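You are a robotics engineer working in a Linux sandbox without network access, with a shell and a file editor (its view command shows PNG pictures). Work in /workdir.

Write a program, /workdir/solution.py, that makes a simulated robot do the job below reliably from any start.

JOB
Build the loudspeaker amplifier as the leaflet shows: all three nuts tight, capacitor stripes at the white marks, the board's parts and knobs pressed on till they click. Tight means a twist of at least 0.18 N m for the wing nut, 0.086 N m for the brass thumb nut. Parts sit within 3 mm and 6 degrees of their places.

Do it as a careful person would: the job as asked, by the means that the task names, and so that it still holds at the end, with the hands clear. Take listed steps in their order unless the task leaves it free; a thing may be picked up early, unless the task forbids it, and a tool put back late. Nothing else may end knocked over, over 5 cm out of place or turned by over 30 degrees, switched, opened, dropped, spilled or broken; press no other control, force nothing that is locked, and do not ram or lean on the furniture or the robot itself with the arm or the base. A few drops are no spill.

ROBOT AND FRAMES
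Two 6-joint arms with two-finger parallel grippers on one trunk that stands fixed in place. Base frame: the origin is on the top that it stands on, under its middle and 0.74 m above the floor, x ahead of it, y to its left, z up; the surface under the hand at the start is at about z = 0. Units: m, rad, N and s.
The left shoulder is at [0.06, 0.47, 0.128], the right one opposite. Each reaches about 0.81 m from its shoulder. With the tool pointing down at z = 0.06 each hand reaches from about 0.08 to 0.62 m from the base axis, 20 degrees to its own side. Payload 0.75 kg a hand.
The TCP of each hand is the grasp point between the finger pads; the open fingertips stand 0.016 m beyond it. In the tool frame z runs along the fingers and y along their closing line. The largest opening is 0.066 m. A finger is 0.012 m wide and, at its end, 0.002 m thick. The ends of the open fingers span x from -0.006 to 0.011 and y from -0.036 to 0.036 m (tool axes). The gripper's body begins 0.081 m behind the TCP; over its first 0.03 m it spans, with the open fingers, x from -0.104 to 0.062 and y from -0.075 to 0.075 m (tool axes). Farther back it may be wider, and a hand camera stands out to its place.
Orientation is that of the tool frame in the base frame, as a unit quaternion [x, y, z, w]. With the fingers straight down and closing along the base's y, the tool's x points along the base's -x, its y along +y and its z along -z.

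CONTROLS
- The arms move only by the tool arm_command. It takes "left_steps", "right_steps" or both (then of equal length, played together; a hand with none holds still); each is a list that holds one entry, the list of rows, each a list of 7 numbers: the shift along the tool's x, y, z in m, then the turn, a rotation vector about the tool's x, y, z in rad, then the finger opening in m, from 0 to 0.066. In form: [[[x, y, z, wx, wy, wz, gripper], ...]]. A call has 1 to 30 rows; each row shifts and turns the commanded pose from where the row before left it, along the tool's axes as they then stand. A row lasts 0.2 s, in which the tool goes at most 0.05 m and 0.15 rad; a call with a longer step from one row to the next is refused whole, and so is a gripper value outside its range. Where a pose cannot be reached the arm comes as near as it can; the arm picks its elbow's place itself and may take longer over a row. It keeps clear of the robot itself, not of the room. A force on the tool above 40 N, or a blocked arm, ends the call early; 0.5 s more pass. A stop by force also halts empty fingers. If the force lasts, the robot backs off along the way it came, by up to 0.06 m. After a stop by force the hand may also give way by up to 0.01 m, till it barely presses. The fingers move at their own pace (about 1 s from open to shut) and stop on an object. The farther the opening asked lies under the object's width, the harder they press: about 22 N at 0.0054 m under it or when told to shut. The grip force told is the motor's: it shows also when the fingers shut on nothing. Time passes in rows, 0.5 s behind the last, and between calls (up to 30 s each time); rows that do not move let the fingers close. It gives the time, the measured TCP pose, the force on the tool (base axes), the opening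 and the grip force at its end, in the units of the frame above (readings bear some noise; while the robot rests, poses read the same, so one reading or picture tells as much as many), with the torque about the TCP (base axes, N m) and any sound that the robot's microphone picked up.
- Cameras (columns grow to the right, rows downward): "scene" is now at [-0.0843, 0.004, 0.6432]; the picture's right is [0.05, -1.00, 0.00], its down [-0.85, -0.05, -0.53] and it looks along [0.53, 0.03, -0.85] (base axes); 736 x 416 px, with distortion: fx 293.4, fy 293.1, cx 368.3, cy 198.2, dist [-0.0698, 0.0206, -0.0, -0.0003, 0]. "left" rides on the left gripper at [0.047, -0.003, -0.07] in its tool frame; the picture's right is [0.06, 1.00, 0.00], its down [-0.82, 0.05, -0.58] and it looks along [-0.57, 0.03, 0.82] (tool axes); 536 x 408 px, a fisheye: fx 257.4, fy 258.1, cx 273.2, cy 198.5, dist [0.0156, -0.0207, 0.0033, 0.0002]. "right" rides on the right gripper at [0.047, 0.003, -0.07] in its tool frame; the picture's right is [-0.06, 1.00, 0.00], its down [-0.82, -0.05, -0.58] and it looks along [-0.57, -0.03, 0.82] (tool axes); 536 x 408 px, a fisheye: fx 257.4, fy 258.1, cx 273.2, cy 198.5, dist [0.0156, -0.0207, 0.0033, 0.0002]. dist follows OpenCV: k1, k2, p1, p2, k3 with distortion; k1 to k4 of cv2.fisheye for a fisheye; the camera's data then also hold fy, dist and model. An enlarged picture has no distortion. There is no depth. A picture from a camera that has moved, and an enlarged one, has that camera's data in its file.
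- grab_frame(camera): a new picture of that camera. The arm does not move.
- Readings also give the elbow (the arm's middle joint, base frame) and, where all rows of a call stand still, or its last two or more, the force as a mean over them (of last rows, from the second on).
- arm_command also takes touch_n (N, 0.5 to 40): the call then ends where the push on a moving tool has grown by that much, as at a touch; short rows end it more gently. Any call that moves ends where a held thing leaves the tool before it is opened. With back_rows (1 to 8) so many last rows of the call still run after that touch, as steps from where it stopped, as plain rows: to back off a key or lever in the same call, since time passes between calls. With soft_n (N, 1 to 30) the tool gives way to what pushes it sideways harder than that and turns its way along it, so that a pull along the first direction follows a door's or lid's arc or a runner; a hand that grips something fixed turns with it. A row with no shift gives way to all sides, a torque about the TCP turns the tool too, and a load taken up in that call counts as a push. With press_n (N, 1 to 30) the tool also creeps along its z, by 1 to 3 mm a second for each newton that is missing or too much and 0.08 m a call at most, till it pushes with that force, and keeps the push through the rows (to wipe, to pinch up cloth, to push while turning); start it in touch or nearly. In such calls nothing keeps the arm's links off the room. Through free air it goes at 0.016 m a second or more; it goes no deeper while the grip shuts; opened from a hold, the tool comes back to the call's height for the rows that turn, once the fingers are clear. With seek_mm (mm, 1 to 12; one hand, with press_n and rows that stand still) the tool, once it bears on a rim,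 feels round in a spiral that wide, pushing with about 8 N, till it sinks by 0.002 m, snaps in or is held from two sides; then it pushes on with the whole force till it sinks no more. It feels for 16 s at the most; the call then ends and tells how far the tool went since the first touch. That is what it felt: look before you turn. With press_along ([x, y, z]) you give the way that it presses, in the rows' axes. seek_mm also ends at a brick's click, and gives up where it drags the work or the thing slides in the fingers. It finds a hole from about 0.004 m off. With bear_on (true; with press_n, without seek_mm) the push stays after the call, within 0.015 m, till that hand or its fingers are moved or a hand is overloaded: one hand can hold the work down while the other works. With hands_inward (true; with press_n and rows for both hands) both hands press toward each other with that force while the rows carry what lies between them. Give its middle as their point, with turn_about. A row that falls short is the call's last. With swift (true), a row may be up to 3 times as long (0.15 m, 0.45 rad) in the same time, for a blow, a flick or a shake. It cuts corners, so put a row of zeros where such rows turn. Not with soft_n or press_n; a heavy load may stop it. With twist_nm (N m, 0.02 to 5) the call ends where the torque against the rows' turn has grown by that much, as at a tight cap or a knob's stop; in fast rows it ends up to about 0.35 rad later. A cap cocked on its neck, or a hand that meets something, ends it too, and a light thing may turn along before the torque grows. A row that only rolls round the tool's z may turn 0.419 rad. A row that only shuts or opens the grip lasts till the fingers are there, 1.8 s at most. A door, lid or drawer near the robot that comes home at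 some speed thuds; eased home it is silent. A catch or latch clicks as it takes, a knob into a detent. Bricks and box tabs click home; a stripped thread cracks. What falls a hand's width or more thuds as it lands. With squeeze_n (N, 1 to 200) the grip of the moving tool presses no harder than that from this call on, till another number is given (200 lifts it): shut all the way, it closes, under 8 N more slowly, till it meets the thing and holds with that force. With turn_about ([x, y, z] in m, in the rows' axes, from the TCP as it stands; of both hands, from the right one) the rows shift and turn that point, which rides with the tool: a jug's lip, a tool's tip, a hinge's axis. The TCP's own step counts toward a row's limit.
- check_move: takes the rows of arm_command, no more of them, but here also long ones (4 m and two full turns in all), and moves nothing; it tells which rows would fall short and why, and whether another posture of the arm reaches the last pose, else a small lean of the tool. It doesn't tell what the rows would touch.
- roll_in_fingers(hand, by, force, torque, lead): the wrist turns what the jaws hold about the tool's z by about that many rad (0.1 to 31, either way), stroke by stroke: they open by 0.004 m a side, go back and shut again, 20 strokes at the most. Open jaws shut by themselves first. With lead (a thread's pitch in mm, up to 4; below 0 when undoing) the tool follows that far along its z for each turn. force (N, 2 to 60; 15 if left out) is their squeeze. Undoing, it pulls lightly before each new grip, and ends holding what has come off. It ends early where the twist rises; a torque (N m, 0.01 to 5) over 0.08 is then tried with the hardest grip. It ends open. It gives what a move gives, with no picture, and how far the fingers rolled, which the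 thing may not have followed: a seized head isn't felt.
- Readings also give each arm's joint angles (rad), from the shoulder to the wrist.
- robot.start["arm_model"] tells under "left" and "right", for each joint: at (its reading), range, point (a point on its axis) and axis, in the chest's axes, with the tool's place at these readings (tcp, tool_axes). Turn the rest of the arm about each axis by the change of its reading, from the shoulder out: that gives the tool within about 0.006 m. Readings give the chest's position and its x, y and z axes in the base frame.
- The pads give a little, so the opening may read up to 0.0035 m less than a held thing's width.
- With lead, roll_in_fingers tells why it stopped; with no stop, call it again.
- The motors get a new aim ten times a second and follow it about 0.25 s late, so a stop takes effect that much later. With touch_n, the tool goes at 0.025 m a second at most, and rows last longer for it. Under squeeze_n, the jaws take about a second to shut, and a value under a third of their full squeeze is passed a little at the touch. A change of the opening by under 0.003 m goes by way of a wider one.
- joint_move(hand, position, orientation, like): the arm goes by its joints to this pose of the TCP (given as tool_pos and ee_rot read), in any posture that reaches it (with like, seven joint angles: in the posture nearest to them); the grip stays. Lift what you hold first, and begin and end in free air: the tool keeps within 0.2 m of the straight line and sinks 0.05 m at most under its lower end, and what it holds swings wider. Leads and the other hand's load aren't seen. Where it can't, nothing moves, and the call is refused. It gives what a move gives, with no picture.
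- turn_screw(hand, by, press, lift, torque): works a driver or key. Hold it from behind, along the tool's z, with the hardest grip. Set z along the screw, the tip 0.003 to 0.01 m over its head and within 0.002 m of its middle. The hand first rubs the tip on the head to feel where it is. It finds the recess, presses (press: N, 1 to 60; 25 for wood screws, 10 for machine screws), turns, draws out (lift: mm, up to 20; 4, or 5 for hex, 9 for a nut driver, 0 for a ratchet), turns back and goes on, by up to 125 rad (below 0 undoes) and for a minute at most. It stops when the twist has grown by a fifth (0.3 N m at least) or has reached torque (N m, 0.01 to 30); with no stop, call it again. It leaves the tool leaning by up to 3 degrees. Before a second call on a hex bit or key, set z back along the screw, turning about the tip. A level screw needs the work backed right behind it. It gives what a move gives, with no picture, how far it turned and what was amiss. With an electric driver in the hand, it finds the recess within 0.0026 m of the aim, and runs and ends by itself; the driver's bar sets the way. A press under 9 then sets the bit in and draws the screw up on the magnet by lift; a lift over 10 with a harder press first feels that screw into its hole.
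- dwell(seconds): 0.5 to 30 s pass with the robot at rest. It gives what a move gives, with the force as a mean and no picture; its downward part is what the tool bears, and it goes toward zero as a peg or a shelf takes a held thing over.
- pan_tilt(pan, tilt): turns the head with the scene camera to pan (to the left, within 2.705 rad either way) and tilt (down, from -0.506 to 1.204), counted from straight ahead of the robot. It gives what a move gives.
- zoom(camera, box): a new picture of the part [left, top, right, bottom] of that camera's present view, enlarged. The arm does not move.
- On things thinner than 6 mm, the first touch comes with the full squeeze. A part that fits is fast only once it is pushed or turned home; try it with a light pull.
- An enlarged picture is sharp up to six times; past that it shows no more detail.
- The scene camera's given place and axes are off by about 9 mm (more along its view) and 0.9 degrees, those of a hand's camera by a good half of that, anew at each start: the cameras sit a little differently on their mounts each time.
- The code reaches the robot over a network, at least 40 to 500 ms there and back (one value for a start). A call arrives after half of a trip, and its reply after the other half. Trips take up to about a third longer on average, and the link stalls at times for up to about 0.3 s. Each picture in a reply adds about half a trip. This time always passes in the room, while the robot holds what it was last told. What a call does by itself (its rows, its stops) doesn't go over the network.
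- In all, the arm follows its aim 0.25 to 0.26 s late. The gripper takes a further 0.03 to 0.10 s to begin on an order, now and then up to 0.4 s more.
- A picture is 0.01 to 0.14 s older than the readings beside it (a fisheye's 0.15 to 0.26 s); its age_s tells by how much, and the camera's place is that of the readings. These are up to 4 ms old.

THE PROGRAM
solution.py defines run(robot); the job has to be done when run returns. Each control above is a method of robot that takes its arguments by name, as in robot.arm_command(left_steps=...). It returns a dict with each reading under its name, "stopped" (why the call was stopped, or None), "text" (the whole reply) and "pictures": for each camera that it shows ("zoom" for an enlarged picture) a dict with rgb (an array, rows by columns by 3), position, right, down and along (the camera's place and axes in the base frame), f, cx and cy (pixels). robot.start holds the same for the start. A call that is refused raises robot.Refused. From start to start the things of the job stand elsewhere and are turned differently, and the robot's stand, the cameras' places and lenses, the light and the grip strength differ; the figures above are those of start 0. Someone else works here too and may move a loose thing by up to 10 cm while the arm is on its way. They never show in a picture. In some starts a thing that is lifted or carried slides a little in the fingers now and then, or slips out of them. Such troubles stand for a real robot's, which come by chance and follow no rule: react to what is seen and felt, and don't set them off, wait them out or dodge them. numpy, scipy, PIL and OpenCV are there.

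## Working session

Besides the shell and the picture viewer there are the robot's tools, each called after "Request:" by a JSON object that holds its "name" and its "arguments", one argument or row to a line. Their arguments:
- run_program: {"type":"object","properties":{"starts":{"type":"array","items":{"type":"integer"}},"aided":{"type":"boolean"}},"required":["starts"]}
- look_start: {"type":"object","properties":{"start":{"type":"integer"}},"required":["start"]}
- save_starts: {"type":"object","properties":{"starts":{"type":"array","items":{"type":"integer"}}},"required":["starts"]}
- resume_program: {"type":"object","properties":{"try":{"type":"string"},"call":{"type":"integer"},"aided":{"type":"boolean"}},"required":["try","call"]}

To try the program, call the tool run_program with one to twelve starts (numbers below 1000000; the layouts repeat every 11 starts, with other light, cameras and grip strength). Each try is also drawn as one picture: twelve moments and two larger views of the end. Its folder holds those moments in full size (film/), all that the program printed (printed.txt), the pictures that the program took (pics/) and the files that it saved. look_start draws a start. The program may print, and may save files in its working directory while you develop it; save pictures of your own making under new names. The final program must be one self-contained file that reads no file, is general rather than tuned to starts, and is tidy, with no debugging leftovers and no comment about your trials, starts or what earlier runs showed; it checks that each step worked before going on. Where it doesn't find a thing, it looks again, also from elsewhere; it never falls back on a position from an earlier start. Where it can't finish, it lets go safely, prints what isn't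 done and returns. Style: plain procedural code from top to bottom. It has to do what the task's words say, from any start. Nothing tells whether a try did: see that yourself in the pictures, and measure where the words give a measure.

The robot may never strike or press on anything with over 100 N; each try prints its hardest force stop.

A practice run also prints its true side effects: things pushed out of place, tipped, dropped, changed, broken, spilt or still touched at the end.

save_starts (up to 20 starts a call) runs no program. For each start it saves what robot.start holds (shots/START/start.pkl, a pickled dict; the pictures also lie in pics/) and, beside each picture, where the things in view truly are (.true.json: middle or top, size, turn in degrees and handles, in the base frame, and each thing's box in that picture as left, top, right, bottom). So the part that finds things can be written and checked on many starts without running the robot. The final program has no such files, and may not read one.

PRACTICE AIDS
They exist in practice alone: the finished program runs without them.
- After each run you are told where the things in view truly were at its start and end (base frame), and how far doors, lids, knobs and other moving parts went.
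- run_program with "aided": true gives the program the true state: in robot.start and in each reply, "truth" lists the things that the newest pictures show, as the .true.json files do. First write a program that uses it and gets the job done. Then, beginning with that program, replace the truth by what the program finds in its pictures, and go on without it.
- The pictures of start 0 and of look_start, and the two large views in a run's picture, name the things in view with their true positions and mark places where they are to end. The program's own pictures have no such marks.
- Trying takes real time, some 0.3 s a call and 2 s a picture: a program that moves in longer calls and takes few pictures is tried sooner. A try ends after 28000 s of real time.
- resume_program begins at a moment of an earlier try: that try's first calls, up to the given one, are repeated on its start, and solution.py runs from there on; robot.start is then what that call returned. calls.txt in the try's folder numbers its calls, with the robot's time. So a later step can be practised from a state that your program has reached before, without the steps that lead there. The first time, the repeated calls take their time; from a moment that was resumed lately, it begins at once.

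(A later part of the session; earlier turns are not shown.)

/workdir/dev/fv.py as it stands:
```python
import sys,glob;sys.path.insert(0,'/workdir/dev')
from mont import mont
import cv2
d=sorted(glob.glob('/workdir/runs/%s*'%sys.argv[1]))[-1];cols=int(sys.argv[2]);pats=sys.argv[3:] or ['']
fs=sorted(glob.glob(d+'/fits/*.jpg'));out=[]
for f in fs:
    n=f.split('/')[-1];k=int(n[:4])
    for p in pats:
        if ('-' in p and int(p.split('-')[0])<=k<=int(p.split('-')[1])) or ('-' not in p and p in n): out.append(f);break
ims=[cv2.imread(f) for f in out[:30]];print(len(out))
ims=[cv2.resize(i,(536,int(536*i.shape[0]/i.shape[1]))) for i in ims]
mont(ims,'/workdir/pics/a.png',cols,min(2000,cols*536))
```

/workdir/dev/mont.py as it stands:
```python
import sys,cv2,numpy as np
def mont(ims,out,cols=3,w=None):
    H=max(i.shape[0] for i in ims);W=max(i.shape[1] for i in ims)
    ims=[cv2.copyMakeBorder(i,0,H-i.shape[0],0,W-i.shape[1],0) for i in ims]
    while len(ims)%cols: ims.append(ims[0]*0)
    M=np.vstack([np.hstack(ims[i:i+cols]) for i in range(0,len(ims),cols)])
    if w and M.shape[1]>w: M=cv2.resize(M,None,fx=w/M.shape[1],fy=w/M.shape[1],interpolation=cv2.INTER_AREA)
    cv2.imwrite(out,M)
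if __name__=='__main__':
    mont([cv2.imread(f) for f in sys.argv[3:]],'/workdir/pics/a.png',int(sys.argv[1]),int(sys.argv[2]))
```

```bash
cd /workdir; cat src/j_skills.py; cat dev/dbg.py dev/xp.py dev/r5.py dev/r6.py dev/n.sh mk.sh
```

```text
# ---------------------------------------------------------------- looking closely

def around(hand, point, but=None):
    """What may hide or back a thing near this point in a hand's picture."""
    sunk = [(shape, raised(pose, -2 * MM)) for shape, pose in fixtures()[1:] + things_in_place(but)]
    return near(sunk, point, 0.05) + [fingers_of(hand)]


def look_at(hand, thing):
    """Fits a loose thing where it is expected in a hand's picture."""
    kind, pose = thing['kind'], thing['pose']
    shape, reach = SHAPES[kind], 0.008
    picture = hand_picture(hand, corners_of(shape, pose, reach))
    middle = moved(pose, shape['centre'])
    poses = [nudged(pose, np.r_[0, 0, 0, 0, 0, angle]) for angle in (0, -0.1, 0.1)]
    belief = spread_about(middle, pose, (6, 6, 1.2), (3, 3, 10))
    found = best_fit(picture, kind, poses, reach, belief, around(hand, middle, thing))
    note('look', kind, found['score'], found['share'], twist_between(pose, found['pose']) * 1000)  # DBG
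    note_fit('look ' + kind, picture, [(shape, found['pose'])], around(hand, middle, thing))  # DBG
    return found


def look_in_hand(hand):
    """Fits the held part between the fingers. Gives whether it has slid; if so, it is known in its new grip."""
    held = ARMS[hand]['held']
    shape = SHAPES[held['kind']]
    picture = hand_picture(hand, corners_of(shape, tool_pose(hand) @ held['grip'], 0.004))
    tool, fingers = tool_pose(hand), [fingers_of(hand)]
    pose, pads = tool @ held['taken'], moved(tool, PAD_POINT)
    picture['gain'] = 1.4 * picture['gain']
    firm = spread_about(pads, pose, (0.6, 0.15, 0.12), (0.3, 0.3, 0.8), tool)
    still = fit(picture, shape, pose, firm, fingers, (10, 7, 5, 3, 2))
    loose = spread_about(pads, pose, (3, 0.3, 3), (1, 8, 4), tool)
    rough = facing(picture, moved(pose, shape['centre']), 1.5 * shape['size'] + 0.004, min(shape['size'] / 40, 0.4 * MM))
    found = fit(rough, shape, pose, loose, fingers, (14, 10, 7, 5, 3), step=3)
    found = fit(picture, shape, found['pose'], loose, fingers, (6, 4, 3, 2), pose)
    slid = found['score'] > 1.3 * still['score'] + 0.04
    for one in (still, found):  # DBG
        note('in hand', held['kind'], one['score'], one['count'], twist_between(held['taken'], inv(tool) @ one['pose']) * 1000, slid)  # DBG
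    found = found if slid else still
    note_fit('hand ' + held['kind'], picture, [(shape, found['pose'])], fingers)  # DBG
    held['grip'] = inv(tool) @ found['pose']
    if slid:
        held['taken'] = held['grip']
    return slid


def look_at_seat(hand, kind, seat):
    """Where a seat is for this arm, from a wide picture of what carries it."""
    carrier, pose = STEPS[kind][0], carrier_pose(kind)
    point = (pose @ seat)[:3, 3]
    picture = hand_picture(hand)
    others = [one for one in things_in_place() if one[0] is not SHAPES[carrier]] + [fingers_of(hand)] + held_by(hand)
    belief = spread_about(point, pose, (2.5, 2.5, 1.5), (0.6, 0.6, 0.8))
    found = fit(picture, SHAPES[carrier], pose, belief, others, (12, 9, 7, 5, 3, 2))
    note('seat', kind, found['score'], found['count'], twist_between(pose @ seat, found['pose'] @ seat) * 1000)  # DBG
    note_fit('seat ' + kind, picture, [(SHAPES[carrier], found['pose'])], others)  # DBG
    return found['pose'] @ seat


def turned_like(pose, like):
    """The pose turned about its z so as to come nearest to another."""
    turn = pose[:3, :3].T @ like[:3, :3]
    return pose @ about_z(np.arctan2(turn[1, 0] - turn[0, 1], turn[0, 0] + turn[1, 1]))


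def spun_like(kind, pose, like):
    """Of the poses that a part can't be told from, the one nearest to another."""
    if PARTS[kind][2] == 0:
        return turned_like(pose, like)
    return min((pose @ spin for spin in spins(kind)), key=lambda one: norm(twist_between(one, like)[3:]))


# ---------------------------------------------------------------- handling a part

def grips(hand, width):
    return -4.5 * MM < ARMS[hand]['width'] - width < 2 * MM and ARMS[hand]['width'] > MM


def take(move):
    """Picks a part up. Gives False if it lies otherwise than the move was planned for."""
    hand, thing = move['hand'], move['thing']
    arm, kind = ARMS[hand], thing['kind']
    arm['opening'] = min(move['width'] + 2 * PLAY, WIDEST)
    travel(hand, raised(move['start'] @ move['hold'], HOVER), 2)
    thing['pose'] = move['start']
    thing['pose'] = pose = spun_like(kind, look_at(hand, thing)['pose'], move['start'])
    change = twist_between(move['start'], pose)
    if norm(change[:3]) > 6 * MM or norm(change[3:]) > 0.2:
        note('REPLAN', change * 1000)  # DBG
        return False
    arm['opening'] = min(move['width'] + PLAY, WIDEST)
    goal = (turned_like(pose, move['start']) if is_round(kind) else pose) @ move['hold']
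    lower_onto(hand, goal, PAD_POINT, (0.022, 0.012, 0.005), 1.1 * MM)
    note('at grip', twist_between(goal, tool_pose(hand)) * 1000)  # DBG
    grip = inv(tool_pose(hand)) @ pose
    set_grip(hand, 0.0)
    note('shut', arm['width'] * 1000, move['width'] * 1000, twist_between(goal, tool_pose(hand)) * 1000)  # DBG
    if not grips(hand, move['width']):
        raise RuntimeError(f'the fingers did not close on the {kind} as they should')
    middle = moved(grip, np.array(GRIPS[kind][0]) * MM)
    grip = shift(y=-middle[1]) @ grip
    thing.update(pose=None, grip=grip, taken=grip, width=move['width'])
    arm['held'] = thing
    glide(hand, raised(goal, HOVER), 0.03, 2)
    look_in_hand(hand)
    return True


def height_over(hand, seat):
    return (inv(seat) @ tool_pose(hand) @ ARMS[hand]['held']['grip'])[2, 3]


def bring(move, height):
    """Carries the held part to a height over its goal, and looks how it sits in the fingers there."""
    hand, thing = move['hand'], move['thing']
    travel(hand, raised(move['goal'], height) @ inv(thing['grip']), 2)
    look_in_hand(hand)
    thing['grip'] = spun_like(thing['kind'], thing['grip'], inv(move['hold']))


def sink(hand, seat, level):
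    """Lowers the held part to a level over a seat, or till it stays well behind. Gives the height that it gets to."""
    start, first = tool_pose(hand), height_over(hand, seat)
    aim = height = first
    while aim > level and height - aim < 4 * MM:
        aim = max(level, aim - (9 * MM if aim == first else 6 * MM if first - aim < 15 * MM else 12 * MM))
        glide(hand, raised(start, aim - first), 0.01, 1, bearing=True)
        height = height_over(hand, seat)
        note('sink', height * 1000, aim * 1000)  # DBG
    return height


def feel_about(hand, seat, level):
    """Slides the held part in widening rings, bearing lightly, till it sinks to a level. Tells whether it did."""
    grip = ARMS[hand]['held']['grip']
    point = moved(grip, (0, 0, SHAPES[ARMS[hand]['held']['kind']]['low'][2]))
    for radius in np.array([1.2, 2.0, 2.8, 3.6]) * MM:
        pose = raised(tool_pose(hand), -2.5 * MM)
        middle = miss_of(pose, seat @ inv(grip), point)[[0, 1, 3]]
        ring = [middle + (*polar(radius * min(index, 3, 17 - index) / 3, 26 * index, 0)[:2], 0) for index in range(18)]
        follow(hand, [by_wrist(hand, joints_for(hand, pose), point, miss) for miss in ring], 1, bearing=True)
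        note('ring', radius * 1000, (inv(seat) @ tool_pose(hand) @ grip)[:3, 3] * 1000)  # DBG
        if height_over(hand, seat) < level + 1.5 * MM and sink(hand, seat, level - 3 * MM) < level:
            return True
    return False


def let_go(hand):
    arm = ARMS[hand]
    ease(hand)
    thing, arm['held'] = arm['held'], None
    thing['pose'] = tool_pose(hand) @ thing['grip']
    set_grip(hand, thing['width'] + 0.7 * PLAY)
    glide(hand, raised(tool_pose(hand), HOVER), 0.03, 2)


def set_down(move):
    hand, thing = move['hand'], move['thing']
    bring(move, HOVER)
    lower_onto(hand, raised(move['goal'], 4 * MM) @ inv(thing['grip']), PAD_POINT, (0.012, 0.004), 3 * MM)
    sink(hand, frame(None, move['goal'][:3, 3]), -3 * MM)
    let_go(hand)
    thing['pose'] = shift(*(thing['pose'] - move['goal'])[:2, 3]) @ move['goal']
    thing['pose'] = look_at(hand, thing)['pose']


def entry_of(kind, seat):
    """How far over its seat a part meets its guide; the plain studs are shorter than the threaded ones."""
    plain = kind == 'spacer' and (seat[0, 3] - BOARD_MIDDLE * MM) * seat[1, 3] < 0
    return (STEPS[kind][2] - 4 * plain) * MM


def thread_on(move, known=None):
    """Gets the held part onto its bolt, stud, shaft or holes. Gives the seat as the arm finds it."""
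    hand, thing = move['hand'], move['thing']
    kind = thing['kind']
    entry = entry_of(kind, move['seat'])
    level = entry - 2.5 * MM
    for attempt in range(3):
        bring(move, entry + 0.022)
        seat = look_at_seat(hand, kind, move['seat']) if known is None else known
        lower_onto(hand, raised(seat, entry + 2.5 * MM) @ inv(thing['grip']), moved(thing['grip'], (0, 0, SHAPES[kind]['low'][2])),
                   (0.016, 0.009, 0.004), 0.7 * MM)
        note('offered', (inv(seat) @ tool_pose(hand) @ thing['grip'])[:3, 3] * 1000)  # DBG
        checkpoint('offered ' + kind, move, seat)  # DBG
        snap(hand, 'offered ' + kind, corners_of(SHAPES[kind], seat, 0.012))  # DBG
        height = sink(hand, seat, level - 3 * MM)
        note('sunk', (inv(seat) @ tool_pose(hand) @ thing['grip'])[:3, 3] * 1000)  # DBG
        snap(hand, 'sunk ' + kind, corners_of(SHAPES[kind], seat, 0.012))  # DBG
        if height < level or feel_about(hand, seat, level):
            return seat
        snap(hand, 'felt ' + kind, corners_of(SHAPES[kind], seat, 0.012))  # DBG
        say(press(hand, 6, 3, seek_mm=4), hand, 'seek')
        note('sought', (inv(seat) @ tool_pose(hand) @ thing['grip'])[:3, 3] * 1000)  # DBG
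        snap(hand, 'sought ' + kind, corners_of(SHAPES[kind], seat, 0.012))  # DBG
        if height_over(hand, seat) < level:
            return seat
        glide(hand, raised(tool_pose(hand), 0.02), 0.03)
    raise RuntimeError(f'the {kind} does not go on')


def twist(hand, reply):
    return -read_pose(reply, hand)[:3, 2] @ reply[hand + '_wrist_torque']


def stroke_start(hand, length, opening):
    """The wrist's reading from which strokes of this length have the most room."""
    arm = ARMS[hand]
    angles = np.arange(-2.8, 2.81, 0.1) - arm['offsets'][5]
    joints = np.c_[np.tile(arm['joints'][:5], (len(angles), 1)), angles]
    gap = gaps(hand, joints, hand_balls(opening)[:len(BODY_BALLS)], room(arm['held']))[1][:, :len(BODY_BALLS)].min(1)
    starts = angles[angles + length + 0.7 < angles[-1]]
    now = arm['joints'][5]
    rooms = [gap[(angles > min(start, now) - 0.1) & (angles < max(start + length + 0.7, now) + 0.1)].min() for start in starts]
    note('stroke room', max(rooms) * 1000)  # DBG
    return starts[np.argmax(np.array(rooms) + 1e-4 * starts)]


def tighten(hand, target):
    """Turns on in small steps while the twist is high. Tells whether it has reached the target."""
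    for step in range(30):
        reading = twist(hand, roll(hand, 0.025, 2))
        if reading > target - 0.05:
            reading = np.mean([reading] + [twist(hand, roll(hand, 0, 1)) for _ in range(3)])
        note('tighten', reading, ARMS[hand]['joints'][5] * 1000)  # DBG
        if reading > target or reading < 0.09 and step > 3:
            return reading > target
        if ARMS[hand]['joints'][5] + ARMS[hand]['offsets'][5] > 2.85:
            break
    return False


def screw_down(move, seat):
    """Runs a nut down its thread, stroke by stroke, and tightens it."""
    hand, thing = move['hand'], move['thing']
    arm, kind = ARMS[hand], thing['kind']
    pitch, length, target = NUTS[kind]
    opening = max(GRIPS[kind][1]) * MM + 1.2 * PLAY
    start, height = stroke_start(hand, length, opening), height_over(hand, seat)
    level, across = tool_pose(hand), np.pi / 2 * (kind == 'wing nut' and thing['width'] > 0.02)
    turn = start + length + across - arm['joints'][5]
    turn -= np.pi * (start + length + across > 2.8)
    say(roll(hand, turn, int(abs(turn) / 0.2) + 1), hand, 'first')
    for stroke in range(24):
        height = max(height - max(turn, 0) * pitch * MM / (2 * np.pi), 0)
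        ease(hand)
        set_grip(hand, opening)
        back = start - arm['joints'][5]
        roll(hand, back, int(abs(back) / 0.4) + 1)
        place = moved(seat, (0, 0, height + GRIPS[kind][0][2] * MM))
        goal = np.r_[joints_for(hand, shift(*place - moved(level, PAD_POINT * UP)) @ level)[:5], start]
        for _ in range(3):
            miss = place - moved(tool_pose(hand), PAD_POINT * UP)
            note('regrip', miss * 1000)  # DBG
            if abs(miss).max() < 1.6 * MM:
                break
            follow(hand, np.linspace(arm['joints'], goal, 4)[1:])
        if stroke % 2 == 0: snap(hand, 'stroke ' + kind, corners_of(SHAPES[kind], seat, 0.012))  # DBG
        set_grip(hand, 0.0)
        reply = say(roll(hand, length, 30, twist_nm=0.12), hand, 'turn')
        turn = arm['joints'][5] - start
        if (reply['stopped'] or twist(hand, reply) > 0.14) and tighten(hand, target):
            thing['width'] = opening - 0.7 * PLAY
            return
    raise RuntimeError(f'the {kind} does not get tight')


def click_home(move, seat):
    hand = move['hand']
    for force in (8, 14, 22):
        reply = say(press(hand, force, 15), hand, 'press %d' % force)
        note('pressed', (inv(seat) @ tool_pose(hand) @ move['thing']['grip'])[:3, 3] * 1000)  # DBG
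        if 'click' in reply['text']:
            return


def put_on(move, known=None):
    hand, thing = move['hand'], move['thing']
    kind = thing['kind']
    seat = thread_on(move, known)
    if kind in NUTS:
        screw_down(move, seat)
    elif STEPS[kind][0] == 'board':
        click_home(move, seat)
    else:
        sink(hand, seat, -2 * MM)
    let_go(hand)
    thing.update(pose=seat, seat=move['seat'], done=True)
    found = look_at(hand, thing)
    note('SEATED', kind, found['score'], (inv(seat) @ found['pose'])[:3, 3] * 1000, tru())  # DBG

# ---- development helpers (never part of the final file)
import pickle, time, os, copy
np.set_printoptions(precision=2, suppress=True, linewidth=200)
DBG = dict(calls=0, pics=0, time=0.0, t0=time.time(), truth=None)
def _txt(a):
    if isinstance(a, (float, np.floating)): return '%.3g' % a
    return str(a)
def note(*a):
    with open('notes.txt', 'a') as f: f.write('[%d p%d %.0fs] ' % (DBG['calls'], DBG['pics'], DBG['time']) + ' '.join(_txt(x) for x in a) + '\n')
def _dump(x):
    with open('log.pkl', 'ab') as f: pickle.dump(x, f)
def note_call(control, arguments, reply):
    DBG['calls'] += 1; DBG['time'] = reply.get('time', DBG['time']); DBG['pics'] += len(reply.get('pictures') or {})
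    if reply.get('truth') is not None: DBG['truth'] = reply['truth']
    _dump(dict(what='call', n=DBG['calls'], pic=DBG['pics'], control=control, arguments=arguments,
               reply={k: v for k, v in reply.items() if k != 'pictures' and (k != 'truth' or reply.get('pictures'))},
               tools={h: tool_pose(h) for h in ARMS}))
def _state(full=False):
    arms = {h: {k: v for k, v in a.items() if full or k not in ('lens', 'views')} for h, a in ARMS.items()}
    world = {k: v for k, v in WORLD.items() if k != 'robot' and (full or k not in ('scene lens', 'bench', 'obstacles'))}
    if full:
        for d, k in [(a, 'lens') for a in arms.values()] + [(world, 'scene lens')]:
            if k in d: d[k] = dict(d[k], rgb=np.zeros(d[k]['rgb'].shape[:2] + (0,), 'u1'))
    return world, arms
def note_picture(tag, picture):
    _dump(dict(what='picture', tag=tag, n=DBG['calls'], pic=DBG['pics'], picture={k: v for k, v in picture.items() if k != 'rgb'}, state=_state()))
def checkpoint(tag='', *extra):
    with open('state_%04d.pkl' % DBG['calls'], 'wb') as f: pickle.dump((_state(True), DBG['calls'], extra), f)
    note('CHECKPOINT', tag)
def restore(robot, path):
    (world, arms), DBG['calls'], *extra = pickle.load(open(path, 'rb'))
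    WORLD.update(world, robot=robot); ARMS.update(arms); take_readings(robot.start)
    for a in ARMS.values(): a.setdefault('aim', np.eye(4)); a.setdefault('loaded', False)
    for a in ARMS.values():
        if a['held']: a['held'] = next(t for t in WORLD['things'] if t['pose'] is None and t['kind'] == a['held']['kind'])
    return extra[0] if extra else None
def note_fit(tag, picture, things, others=()):
    im = np.ascontiguousarray(picture['rgb'][:, :, ::-1])
    for i, (s, T) in enumerate(things):
        e = outline(picture, s, T, [t for j, t in enumerate(things) if j != i] + list(others), 6)
        if len(e['spot']) == 0: continue
        off, m = match_edges(picture, e, 2)
        for p, a, b in zip(e['spot'], off, m):
            cv2.circle(im, tuple(int(v) for v in p * 8), 7, (0, 255, 0) if abs(a) < 1 and b > 0.3 else (255, 0, 255), -1, cv2.LINE_AA, 3)
    cv2.putText(im, '%d %s' % (DBG['calls'], tag), (4, 18), 0, 0.6, (0, 255, 255), 2)
    os.makedirs('fits', exist_ok=True)
    cv2.imwrite('fits/%04d_%s.jpg' % (DBG['calls'], tag.replace(' ', '_')), im)

TN = ['wing']
def tru():
    return [(x['name'][:12], x['centre'], x['foot_top_z'], x['yaw'], x['tilt']) for x in DBG['truth'] or [] if any(n in x['name'] for n in TN)]
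def snap(hand, tag, points=None):
    p = hand_picture(hand, points); note_fit(tag, p, [])
    note('truth', tag, tru())
def say(r, hand, tag=''):
    t = [l for l in r['text'].split('\n') if not l.startswith(('left', 'right', 'chest', 'head', 'time'))]
    T = tool_pose(hand)
    note(' ', tag, 'xyz', T[:3, 3] * 1000, 'q6 %.3f w %.1f' % (ARMS[hand]['joints'][5], ARMS[hand]['width'] * 1000), 'F', r[hand + '_ft_force'], 'Tz %.3f' % (read_pose(r, hand)[:3, 2] @ r[hand + '_wrist_torque']), r['stopped'], t)
    return r
NAMES = {'pad': 'pad', 'transformer': 'transformer', 'disc': 'disc', 'wing nut': 'wing', 'spacer': 'spacer', 'board': 'board', 'thumb nut': 'thumb', 'capacitor': 'capacitor', 'fuse': 'fuse', 'card': 'card', 'sink': 'sink', 'red knob': 'knob', 'black knob': 'knob'}
def go_on(kinds):
    for kind in kinds:
        TN[:] = [NAMES[kind]]
        for hop in range(12):
            if not free_seats(kind): break
            checkpoint('before ' + kind)
            move = min((plan(t) for t in WORLD['things'] if t['kind'] == kind and not t['done']), key=lambda m: m['cost'])
            hand = move['hand']
            note('MOVE', kind, hand, move['cost'], 'seat' if move['seat'] is not None else 'rest', move['goal'][:3, 3], 'lean', np.degrees(np.arccos(-move['hold'][2, 2])), 'w', move['width'])
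            known = None
            if kind == 'board' and move['seat'] is not None:
                travel(hand, raised(move['goal'] @ move['hold'], 0.03), 2)
                known = look_at_seat(hand, kind, move['seat'])
            if not take(move): continue
            if move['seat'] is None: set_down(move)
            else: put_on(move, known)
        if free_seats(kind): raise RuntimeError('too many hops')
    checkpoint('end')
def run(robot):
    restore(robot, '/workdir/runs/017_start22/state_0338.pkl')
    go_on(['spacer', 'board', 'thumb nut'])
#!/bin/bash
# notes of a run without the chatter
grep -v -E "\] (lower|route|CHECKP|truth|at grip)${2:+|$2}" /workdir/runs/$1*/notes.txt | sed -E 's/ p[0-9]+ / /; s/  +/ /g' | cut -c1-${W:-170}
#!/bin/sh
cd /workdir; cat "$@" > solution.py; python3 -m py_compile solution.py
```

```bash
cd /workdir; W=210 dev/n.sh 019 | head -230; ls runs/019_start22/ runs/019_start22/fits | head -120
```

```text
[338 0s] MOVE spacer right 2.58 rest [ 0.4 -0.24 0.02] lean 100 w 0.012
[340 648s] look spacer 0.79 1 [ -0.74 -0.94 -0.67 -33.73 0.39 14.93]
[345 656s] shut 11.2 12 [ 0.04 0.48 0.46 5.72 -3.95 -4.43]
[347 659s] in hand spacer 0.42 156 [ 0.37 -0.06 -0.01 -0.1 0.79 5.28] False
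[347 659s] in hand spacer 0.474 153 [ 0.18 -0.03 0.3 -0.32 38.2 14.19] False
[349 666s] in hand spacer 0.335 156 [ 0.39 -0.04 -0.02 0.05 0.81 0.29] False
[349 666s] in hand spacer 0.339 154 [ 0.02 -0.07 0.65 0.06 40.13 6.45] False
[353 672s] sink -1.3 -3
[357 677s] look spacer 0.702 1 [ 1.32 1.33 -0.65 -11.17 41.92 -4.32]
[357 677s] MOVE spacer right 1.05 seat [0.49 0.03 0.01] lean 35 w 0.012
[359 682s] look spacer 0.395 1 [ -0.18 0.56 -0.62 -22.46 -14.1 -4.42]
[365 691s] shut 10.7 12 [ 1.79 0.2 0.56 4.69 -6.31 3.65]
[367 693s] in hand spacer 0.364 141 [-0.41 -0.08 -0.01 0.06 -1.74 -1.22] False
[367 693s] in hand spacer 0.502 145 [ -0.06 0.26 -0.96 -4.84 -18.55 -44.86] False
[370 703s] in hand spacer 0.516 142 [-0.23 0.01 0.01 0.01 1.04 0.23] False
[370 703s] in hand spacer 0.566 137 [ 0.15 0.03 0.64 -0.44 55.98 -2.13] False
[371 703s] seat spacer 0.766 239 [-1.87 -0.7 -1.11 3.74 -3.61 7.48]
[376 711s] offered [-0.65 0.4 24.63]
[378 713s] sink 17.6 17.5
[378 713s] sunk [-0.82 1.37 17.61]
[380 715s] sink 8.71 8.37
[381 717s] sink 2.9 2.37
[382 718s] sink -0.033 -2
[386 723s] look spacer 0.811 0.876 [ 0.92 0.61 -0.18 11.39 -18.59 -94.3 ]
[386 723s] SEATED spacer 0.811 [-0.84 0.72 -0.19] [('white spacer', [0.359, 0.043, 0.014], [0.008, 0.02], -76.0, 0), ('white spacer', [0.49, -0.051, 0.014], [0.008, 0.02], -97.0, 0), ('white spacer', [0.358, -0
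[386 723s] MOVE board left 0.144 seat [ 0.42 -0.01 0.02] lean 5 w 0.0155
[389 734s] seat board 0.795 336 [-0.78 -0.57 -1.74 1.64 0.32 6.63]
[391 740s] look board 0.317 0.849 [ 2.07 0.27 -0.97 -3.59 1.07 -1.63]
[396 748s] shut 15.5 15.5 [ -0.22 0.88 -0.86 2.29 -10.73 -0.61]
[398 751s] in hand board 0.314 569 [-0.35 0.13 -0.17 -6.88 8.99 1.89] False
[398 751s] in hand board 0.387 566 [-0.34 -0.05 -1.37 0.61 0.3 1.49] False
[400 758s] in hand board 0.473 567 [-0.54 0.08 -0.38 -2.04 13.62 0.66] False
[400 758s] in hand board 0.559 566 [-0.5 0.02 -1.35 -0.06 -0.25 0.51] False
[404 766s] offered [-0.33 -0.15 13.22]
[406 768s] sink 1.53 5.5
[406 768s] sunk [-0.8 0.09 1.53]
[408 770s] sink 0.436 -2
[412 774s] look board 0.541 0.859 [-0.54 0.41 1.09 -3.3 1.64 3.12]
[412 774s] SEATED board 0.541 [-0.55 0.4 1.09] [('green amplif', [0.424, -0.004, 0.031], [0.02, 0.042], 0.0, 0)]
[412 774s] MOVE thumb nut right 0.000108 seat [ 0.35 -0.06 0.02] lean 0 w 0.016
[415 784s] look thumb nut 0.478 1 [ 0.15 -0.12 -0.34 -17.6 1.27 -21.25]
[420 792s] shut 14.4 16 [-0.69 -0.27 -0.36 -5.01 -1.35 7. ]
[422 794s] in hand thumb nut 0.437 186 [ 0.57 0.01 0.04 -0.78 -0.6 -0.15] False
[422 794s] in hand thumb nut 0.467 178 [ 0.28 0.09 0.36 -7.61 -10.58 -3.63] False
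[424 797s] in hand thumb nut 0.331 187 [ 0.59 -0.01 0.03 -0.54 -0.35 0.49] False
[424 797s] in hand thumb nut 0.38 186 [ 0.39 0.01 0.5 -1.68 14.87 0.74] False
[425 797s] seat thumb nut 0.754 247 [-0.85 -0.07 0.99 6.54 -1.29 1.28]
[432 806s] offered [ 0.15 -0.02 9.76]
[434 808s] sink 5.47 3.5
[434 808s] sunk [ 0.03 -0.18 5.47]
[435 808s] stroke room 33
[436 811s] first xyz [352.47 -59.13 46.13] q6 2.038 w 14.4 F [-8.2, -10.3, 3.2] Tz -0.018 None []
[439 816s] regrip [-0.53 1.21 -0.81]
[442 827s] turn xyz [351.97 -58.73 46.42] q6 2.031 w 14.8 F [3.8, 5.3, 0.4] Tz -0.045 None []
[445 832s] regrip [ 0.29 -0.17 -1.36]
[447 843s] turn xyz [351.46 -59.74 46.61] q6 2.030 w 14.6 F [0.0, 0.4, 0.6] Tz -0.046 None []
[450 848s] regrip [ 0.33 2.12 -2.32]
[451 849s] regrip [-0.52 -0.13 -2.87]
[452 850s] regrip [-0.17 0.91 1.13]
[455 863s] turn xyz [351.05 -58.62 42.74] q6 2.036 w 14.5 F [-2.3, -1.5, 3.8] Tz -0.056 None []
[458 868s] regrip [0.24 2.69 3.58]
[459 869s] regrip [-1.77 1.98 -0.04]
[460 870s] regrip [0.57 1.01 2.57]
[463 883s] turn xyz [350.72 -51.04 46.57] q6 2.022 w 12.2 F [-0.4, 2.5, -1.4] Tz -0.097 None []
[466 888s] regrip [-4.44 -0.42 -2.51]
[467 890s] regrip [-4.26 5.27 3.2 ]
[468 891s] regrip [-2.35 1.59 -0.2 ]
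[472 902s] turn xyz [352.01 -64.88 41.91] q6 2.027 w 14.8 F [1.0, -1.3, 0.2] Tz -0.120 None []
[475 907s] regrip [ 0.52 2.06 -0.78]
[476 908s] regrip [-0.22 -2.65 -3.1 ]
[477 910s] regrip [ 0.11 -1.82 -1.86]
[480 920s] turn xyz [348.57 -57.69 41.24] q6 2.038 w 14.5 F [-4.4, -4.0, 1.4] Tz 0.021 None []
[483 926s] regrip [-0.22 2.66 2.86]
[484 927s] regrip [-4.31 0.62 0.14]
[485 928s] regrip [-0.08 3.15 4.36]
[489 940s] turn xyz [344.46 -51.1 45.51] q6 1.923 w 0.0 F [0.9, 2.4, 1.3] Tz 0.034 stopped in row 30 (right hand): the held thing left the tool; the commanded pose is now the measured one ['stopped in row 30 (r
[490 941s] tighten 0.0686 1.93e+03
[491 942s] tighten 0.0986 1.96e+03
[492 943s] tighten 0.0269 1.98e+03
[493 944s] tighten 0.0286 2.01e+03
[494 946s] tighten 0.0589 2.03e+03
[497 951s] regrip [-8.94 4.09 -3.53]
[498 952s] regrip [-0.97 0.03 -2.98]
[499 954s] regrip [-0.97 0.51 -1.63]
[502 964s] turn xyz [353.54 -61.58 42.49] q6 2.021 w 14.8 F [3.5, 2.1, 9.7] Tz -0.061 None []
[505 970s] regrip [-2.25 1.15 0.54]
[506 971s] regrip [-0.85 -3.94 1.42]
[507 972s] regrip [-0.13 1.69 3.93]
[511 984s] turn xyz [350.86 -57.42 42.42] q6 2.023 w 14.5 F [1.0, 2.3, -3.5] Tz 0.024 None []
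[514 990s] regrip [-0.69 -0.78 -3.32]
[515 991s] regrip [-2.74 -0.31 -1.75]
[516 992s] regrip [-0.47 -0.72 -1.62]
[519 1002s] turn xyz [349.85 -56.65 41.45] q6 1.817 w 14.7 F [2.3, 2.9, 1.2] Tz 0.171 stopped in row 29 (right hand): the torque grew by the amount asked; the commanded pose is now the measured one ['stopped in
[520 1003s] tighten 0.0951 1.81e+03
[524 1007s] tighten 0.138 1.84e+03
[528 1011s] tighten 0.151 1.86e+03
[532 1015s] tighten 0.173 1.88e+03
[536 1019s] tighten 0.175 1.91e+03
[540 1023s] tighten 0.163 1.93e+03
[544 1027s] tighten 0.116 1.96e+03
[548 1031s] tighten 0.182 1.98e+03
[552 1036s] look thumb nut 0.394 1 [ -0.98 0.71 0.25 2.7 5.72 -99.39]
[552 1036s] SEATED thumb nut 0.394 [0.11 1.21 0.24] [('brass thumb ', [0.357, -0.049, 0.029], [0.022, 0.035], -132.0, 0), ('brass thumb ', [0.275, -0.195, 0.021], [0.014, 0.027], -90.0, 0)]
[552 1036s] MOVE thumb nut right 5.91 rest [ 0.18 -0.06 0. ] lean 0 w 0.016
[554 1042s] look thumb nut 0.479 1 [-0.65 0.12 -0.29 0.78 -3.17 32.5 ]
[559 1050s] shut 14.7 16 [ 0.86 -0.63 -0.71 2.14 -4.9 6.83]
[561 1052s] in hand thumb nut 0.446 214 [-0.56 0.03 -0.02 -0.74 1.03 -0.34] False
[561 1052s] in hand thumb nut 0.463 214 [-0.46 0.07 -0.04 -5.86 11.02 -1.05] False
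[563 1056s] in hand thumb nut 0.484 212 [-0.6 0.01 -0.01 -0.96 1.09 0.13] False
[563 1056s] in hand thumb nut 0.495 212 [-0.53 0.06 -0.05 -5.6 6.21 -0.09] False
[567 1062s] sink -0.692 -3
[571 1067s] look thumb nut 0.508 1 [-0.38 -0.21 -0.59 2.57 6.82 92.59]
[571 1067s] MOVE thumb nut left 4.39 seat [0.49 0.03 0.02] lean 10 w 0.016
[574 1079s] look thumb nut 0.61 1 [-0.12 0.69 -0.17 4.69 7.04 99.64]
[579 1088s] shut 15 16 [ 0.47 1.13 -1.19 -1.43 -2.26 -1.13]
[581 1090s] in hand thumb nut 0.234 250 [-1.55 0.18 -0.04 0.67 -0.02 -5.97] True
[581 1090s] in hand thumb nut 0.547 265 [ -0.93 -0.04 -1.54 11.55 -12. -29.76] True
[583 1095s] in hand thumb nut 0.464 257 [ 0.02 -0.01 0. 0.16 1.14 0.15] False
[583 1095s] in hand thumb nut 0.461 256 [ 0.04 -0.01 -0.02 0.56 2.32 0.29] False
[584 1095s] seat thumb nut 0.248 257 [-1.71 0.93 0.52 -4.66 1.52 0.25]
[588 1102s] offered [-0.37 0.02 11.87]
[590 1104s] sink 5.07 3.5
[590 1104s] sunk [0.23 0.03 5.07]
[591 1104s] stroke room 30.1
[592 1108s] first xyz [483.94 35.13 42.59] q6 2.038 w 15.1 F [-7.6, 8.5, 0.2] Tz -0.021 None []
[595 1113s] regrip [-1.62 1.21 1.35]
[596 1114s] regrip [-1.39 0.28 -0.75]
[599 1123s] turn xyz [485.25 36.03 49.16] q6 2.033 w 14.7 F [8.3, -6.4, -5.7] Tz -0.052 None []
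[602 1128s] regrip [-1.22 1.76 -5.28]
[603 1130s] regrip [ 0.08 4.32 -4.31]
[604 1131s] regrip [-0.35 2.91 -5.9 ]
[607 1144s] turn xyz [483.45 38.12 42.9 ] q6 2.024 w 15.1 F [3.8, -4.5, 0.6] Tz 0.000 None []
[610 1150s] regrip [-1.49 -1.23 -2.56]
[611 1151s] regrip [-2.12 3.74 -8.54]
[612 1152s] regrip [1.79 0.71 0.01]
[616 1162s] turn xyz [476.3 23.45 43.45] q6 2.038 w 0.1 F [-9.0, 6.4, -2.0] Tz -0.039 None []
[619 1168s] regrip [-25. -20.68 -1.2 ]
[620 1169s] regrip [-24.85 -20.6 -1.29]
[621 1171s] regrip [-23.73 -21.04 -1.11]
[624 1180s] turn xyz [445.92 2.8 51.22] q6 2.030 w 0.1 F [-2.5, 5.8, 0.8] Tz -0.034 None []
[627 1186s] regrip [37.92 33.02 -5.67]
[628 1187s] regrip [6.29 9.45 0.63]
[629 1189s] regrip [5.96 5.61 3.72]
[633 1199s] turn xyz [495.78 48. 44.75] q6 2.029 w 0.0 F [6.9, -7.2, -2.0] Tz 0.048 None []
[636 1205s] regrip [-16.46 -13.64 -5.1 ]
[637 1206s] regrip [-13.5 -8.69 -7.95]
[638 1207s] regrip [-12.89 -7.21 -7.35]
[641 1220s] turn xyz [455.2 11.37 37.74] q6 2.027 w 0.2 F [-9.0, 11.1, 2.8] Tz -0.023 None []
[644 1225s] regrip [ 1.65 -4.71 3.75]
[645 1227s] regrip [3.82 0.32 2.41]
[646 1228s] regrip [2.81 2.68 3.43]
[650 1235s] turn xyz [472.21 25.61 38.79] q6 -1.250 w 11.6 F [5.6, -4.8, 0.3] Tz 0.192 stopped in row 8 (left hand): the torque grew by the amount asked; the commanded pose is now the measured one ['stopped in 
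[651 1236s] tighten 0.0392 -1.26e+03
[652 1237s] tighten 0.0825 -1.24e+03
[656 1241s] tighten 0.123 -1.21e+03
[660 1245s] tighten 0.152 -1.19e+03
[664 1249s] tighten 0.185 -1.17e+03
[668 1254s] look thumb nut 0.294 1 [ -0.34 -2.68 0.26 21.2 -11.08 24.19]
[668 1254s] SEATED thumb nut 0.294 [ 1.68 -2.11 0.25] [('brass thumb ', [0.354, -0.052, 0.029], [0.022, 0.035], -132.0, 0), ('brass thumb ', [0.487, 0.039, 0.032], [0.026, 0.039], 107.0, 0)]
runs/019_start22/:
calls.txt
film
film.png
fits
log.pkl
notes.txt
pics
printed.txt
solution.py
state_0338.pkl
state_0357.pkl
state_0376.pkl
state_0386.pkl
state_0404.pkl
state_0412.pkl
state_0432.pkl
state_0552.pkl
state_0571.pkl
state_0588.pkl
state_0668.pkl

runs/019_start22/fits:
0340_look_spacer.jpg
0347_hand_spacer.jpg
0349_hand_spacer.jpg
0357_look_spacer.jpg
0359_look_spacer.jpg
0367_hand_spacer.jpg
0370_hand_spacer.jpg
0371_seat_spacer.jpg
0377_offered_spacer.jpg
0379_sunk_spacer.jpg
0386_look_spacer.jpg
0389_seat_board.jpg
0391_look_board.jpg
0398_hand_board.jpg
0400_hand_board.jpg
0405_offered_board.jpg
0407_sunk_board.jpg
0412_look_board.jpg
0415_look_thumb_nut.jpg
0422_hand_thumb_nut.jpg
0424_hand_thumb_nut.jpg
0425_seat_thumb_nut.jpg
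0433_offered_thumb_nut.jpg
0435_sunk_thumb_nut.jpg
0440_stroke_thumb_nut.jpg
0453_stroke_thumb_nut.jpg
0470_stroke_thumb_nut.jpg
0487_stroke_thumb_nut.jpg
0509_stroke_thumb_nut.jpg
0552_look_thumb_nut.jpg
0554_look_thumb_nut.jpg
0561_hand_thumb_nut.jpg
0563_hand_thumb_nut.jpg
0571_look_thumb_nut.jpg
0574_look_thumb_nut.jpg
0581_hand_thumb_nut.jpg
0583_hand_thumb_nut.jpg
0584_seat_thumb_nut.jpg
0589_offered_thumb_nut.jpg
0591_sunk_thumb_nut.jpg
0597_stroke_thumb_nut.jpg
0614_stroke_thumb_nut.jpg
0631_stroke_thumb_nut.jpg
0648_stroke_thumb_nut.jpg
0668_look_thumb_nut.jpg
```

```bash
cd /workdir; cat dev/lag.py; python3 dev/lag.py 019 590 632 | cut -c1-200; grep -c . runs/016_start22/calls.txt; grep -h roll_in runs/*/calls.txt | head
```

```text
exec(open('dev/fake.py').read())
run,a,b=sys.argv[1],int(sys.argv[2]),int(sys.argv[3])
L=[e for e in readlog(run) if e['what']=='call'];cmd={}
for e in L:
    r=e['reply']
    if e['control']!='arm_command': continue
    for h in SHOULDERS:
        rows=e['arguments'].get(h+'_steps')
        if not rows: continue
        m=read_pose(r,h)
        if h not in cmd: cmd[h]=m;known=False
        else:
            for row in rows[0]: cmd[h]=cmd[h]@frame(rotation(row[3:6]),row[:3])
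        if r['stopped'] or 'press_n' in e['arguments']: cmd[h]=m
        if a<=e['n']<=b:
            q=ideal_joints(h,m);c=ideal_joints(h,cmd[h])
            print(e['n'],h[0],len(rows[0]),'q',(q[:5]*1000).round().astype(int),'lag',((c-q)*1000).round().astype(int),'xyz',(m[:3,3]*1000).round(1),'d',((cmd[h]-m)[:3,3]*1000).round(1),r.get(h+'_mean force',''))
590 l 6 q [-802  889  778   42 1291] lag [ -1 -13  36  -2 -15   5] xyz [486.7  40.2  45.7] d [-3.7  2.4 -3.9] 
592 l 11 q [-800  891  780   40 1288] lag [ -3 -15  35   0 -12   5] xyz [487.4  40.9  43.8] d [-4.4  1.7 -2. ] 
593 l 1 q [-798  893  775   37 1299] lag [ -3 -30  30   1 -22  -3] xyz [487.1  42.3  43.8] d [-1.4 -1.1  8.7] 
594 l 2 q [-799  894  772   39 1299] lag [ -3 -31  33  -1 -22  -2] xyz [487.4  42.   44.1] d [-1.7 -0.8  8.4] [-2.32, 2.67, -1.7]
595 l 11 q [-799  893  771   36 1290] lag [ -2 -29  34   3 -12  -5] xyz [488.4  39.8  45.7] d [-2.7  1.4  6.8] 
596 l 3 q [-798  891  766   35 1300] lag [ -8 -43  21   7 -10  -2] xyz [488.2  40.7  47.8] d [-2.1 -2.7 19.2] 
598 l 2 q [-804  889  768   39 1306] lag [ -2 -41  19   4 -16   0] xyz [485.2  39.7  48.1] d [ 0.9 -1.7 18.9] [3.45, -3.23, -2.54]
599 l 30 q [-799  886  767   44 1303] lag [ -7 -38  20  -1 -13   9] xyz [488.7  41.8  50.4] d [-2.6 -3.8 16.6] 
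600 l 1 q [-799  885  770   45 1300] lag [ -7 -36  17  -2 -11   8] xyz [488.7  41.8  50.5] d [-2.6 -3.8 16.5] [3.36, -2.62, -6.83]
601 l 2 q [-800  885  769   45 1302] lag [ -5 -36  19  -3 -12   7] xyz [488.3  41.3  50.8] d [-2.2 -3.3 16.2] [8.61, -8.3, -3.34]
602 l 11 q [-802  884  768   43 1297] lag [ -3 -35  20   0  -7  -3] xyz [487.9  39.2  51.9] d [-1.8 -1.2 15.1] 
603 l 3 q [-805  883  773   39 1287] lag [ -4 -15  23  -1  -7  -2] xyz [486.6  36.7  50.9] d [-3.6  0.2  1.5] 
604 l 3 q [-805  893  747   42 1314] lag [  1 -17  32   4 -19  -3] xyz [487.1  38.   52.5] d [-0.3  2.4  0.3] 
605 l 3 q [-803  892  780   41 1285] lag [  3 -46  34  -1 -15  -3] xyz [486.4  39.3  43.4] d [-0.   1.9 16.6] 
606 l 2 q [-801  889  784   36 1285] lag [  0 -43  31   3 -14  -4] xyz [486.5  40.1  43.8] d [-0.1  1.1 16.2] [4.16, -4.91, -1.96]
607 l 30 q [-797  883  794   40 1288] lag [ -4 -37  20   0 -17  10] xyz [486.9  43.9  44.1] d [-0.5 -2.7 15.9] 
608 l 1 q [-797  883  794   40 1288] lag [ -4 -36  20   0 -17   8] xyz [486.9  43.9  44.1] d [-0.5 -2.7 15.9] [0.07, 0.27, -1.01]
609 l 2 q [-796  882  792   39 1286] lag [ -4 -35  22   1 -16   2] xyz [487.7  43.5  45.5] d [-1.3 -2.3 14.5] [-2.29, 2.6, -5.18]
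610 l 11 q [-798  879  787   41 1287] lag [ -3 -33  27  -1 -16  -8] xyz [488.2  42.2  48.7] d [-1.8 -1.  11.3] 
611 l 3 q [-803  880  766   42 1290] lag [ -5 -12  18   2 -10   0] xyz [488.7  37.3  54.7] d [-2.8 -0.9  1.2] 
612 l 3 q [-803  883  787   39 1289] lag [ 1 -3 15 -1 -4  1] xyz [485.   40.2  46.1] d [-1.3  2.3 -3.3] 
613 l 3 q [-802  901  752   42 1302] lag [  1 -12  20   3 -11   6] xyz [488.7  38.5  46.8] d [0.2 2.  1. ] 
615 l 2 q [-815  903  747   35 1305] lag [ 15 -15  25  10 -15   5] xyz [482.2  31.8  46.7] d [6.7 8.7 1.1] [-9.46, 6.85, 0.9]
616 l 30 q [-821  909  743   36 1306] lag [ 21 -20  29  10 -15   6] xyz [479.8  29.1  44.6] d [ 9.1 11.4  3.2] 
617 l 1 q [-822  911  739   37 1310] lag [ 21 -22  33   8 -19   6] xyz [479.8  29.1  44.7] d [ 9.1 11.4  3.1] [-8.42, 5.73, -1.63]
618 l 2 q [-826  909  734   38 1302] lag [ 25 -20  39   8 -11  -5] xyz [480.   25.2  48. ] d [ 8.9 15.3 -0.2] [-6.44, 2.87, -0.89]
619 l 11 q [-754  906  741   60 1310] lag [-46 -17  31 -14 -19 -13] xyz [511.5  61.7  47.1] d [-22.6 -21.2   0.7] 
620 l 3 q [-754  888  776   60 1279] lag [-29 -30  30 -12  -3  10] xyz [511.2  61.7  47.2] d [-16.4 -12.1   8.3] 
621 l 3 q [-754  894  765   58 1294] lag [-77  -6  27 -28  -1   8] xyz [510.2  62.1  47. ] d [-40.7 -33.1  -5.6] 
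622 l 3 q [-761  890  772   53 1295] lag [-118  -33   38  -41   -7   -2] xyz [505.8  59.1  47. ] d [-60.4 -50.8   7.1] 
623 l 2 q [-862  881  787   18 1292] lag [-17 -24  23  -6  -4   5] xyz [455.8  13.8  47.4] d [-10.4  -5.5   6.7] [14.04, -5.97, -0.09]
624 l 30 q [-875  882  769   15 1312] lag [ -4 -25  41  -3 -24   8] xyz [449.4   8.1  52.1] d [-4.   0.2  2. ] 
625 l 1 q [-875  882  768   15 1312] lag [ -4 -25  42  -3 -24   8] xyz [449.4   8.   52. ] d [-4.   0.3  2.1] [-1.46, 2.11, 1.23]
626 l 2 q [-875  881  771   13 1308] lag [ -4 -24  39  -1 -20   5] xyz [449.4   7.9  51.9] d [-4.   0.4  2.2] [-2.2, 2.78, 0.99]
627 l 11 q [-875  880  779   12 1300] lag [ -4 -23  31   0 -12  -2] xyz [449.3   7.7  50.5] d [-3.9  0.6  3.6] 
628 l 3 q [-817  889  782   35 1277] lag [ 14  -6  21   7 -10   6] xyz [480.5  31.5  44.5] d [ 5.4  8.6 -3.4] 
629 l 3 q [-813  903  764   36 1303] lag [ 25 -16  29  12 -14  10] xyz [481.   35.2  41.4] d [10.7 14.1  0.5] 
630 l 3 q [-813  898  775   39 1295] lag [ 36 -50  40  15 -23   8] xyz [480.9  35.7  41.2] d [17.1 17.8 17.7] 
632 l 2 q [-821  892  788   33 1284] lag [ 44 -44  26  20 -13   7] xyz [476.4  32.   40.7] d [21.6 21.5 18.2] [15.41, -24.3, -2.2]
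230
166 316.7 s roll_in_fingers
168 341.8 s roll_in_fingers
170 370.7 s roll_in_fingers
```

```bash
cd /workdir; python3 dev/fv.py 019 5 425-668
```

```text
24
```

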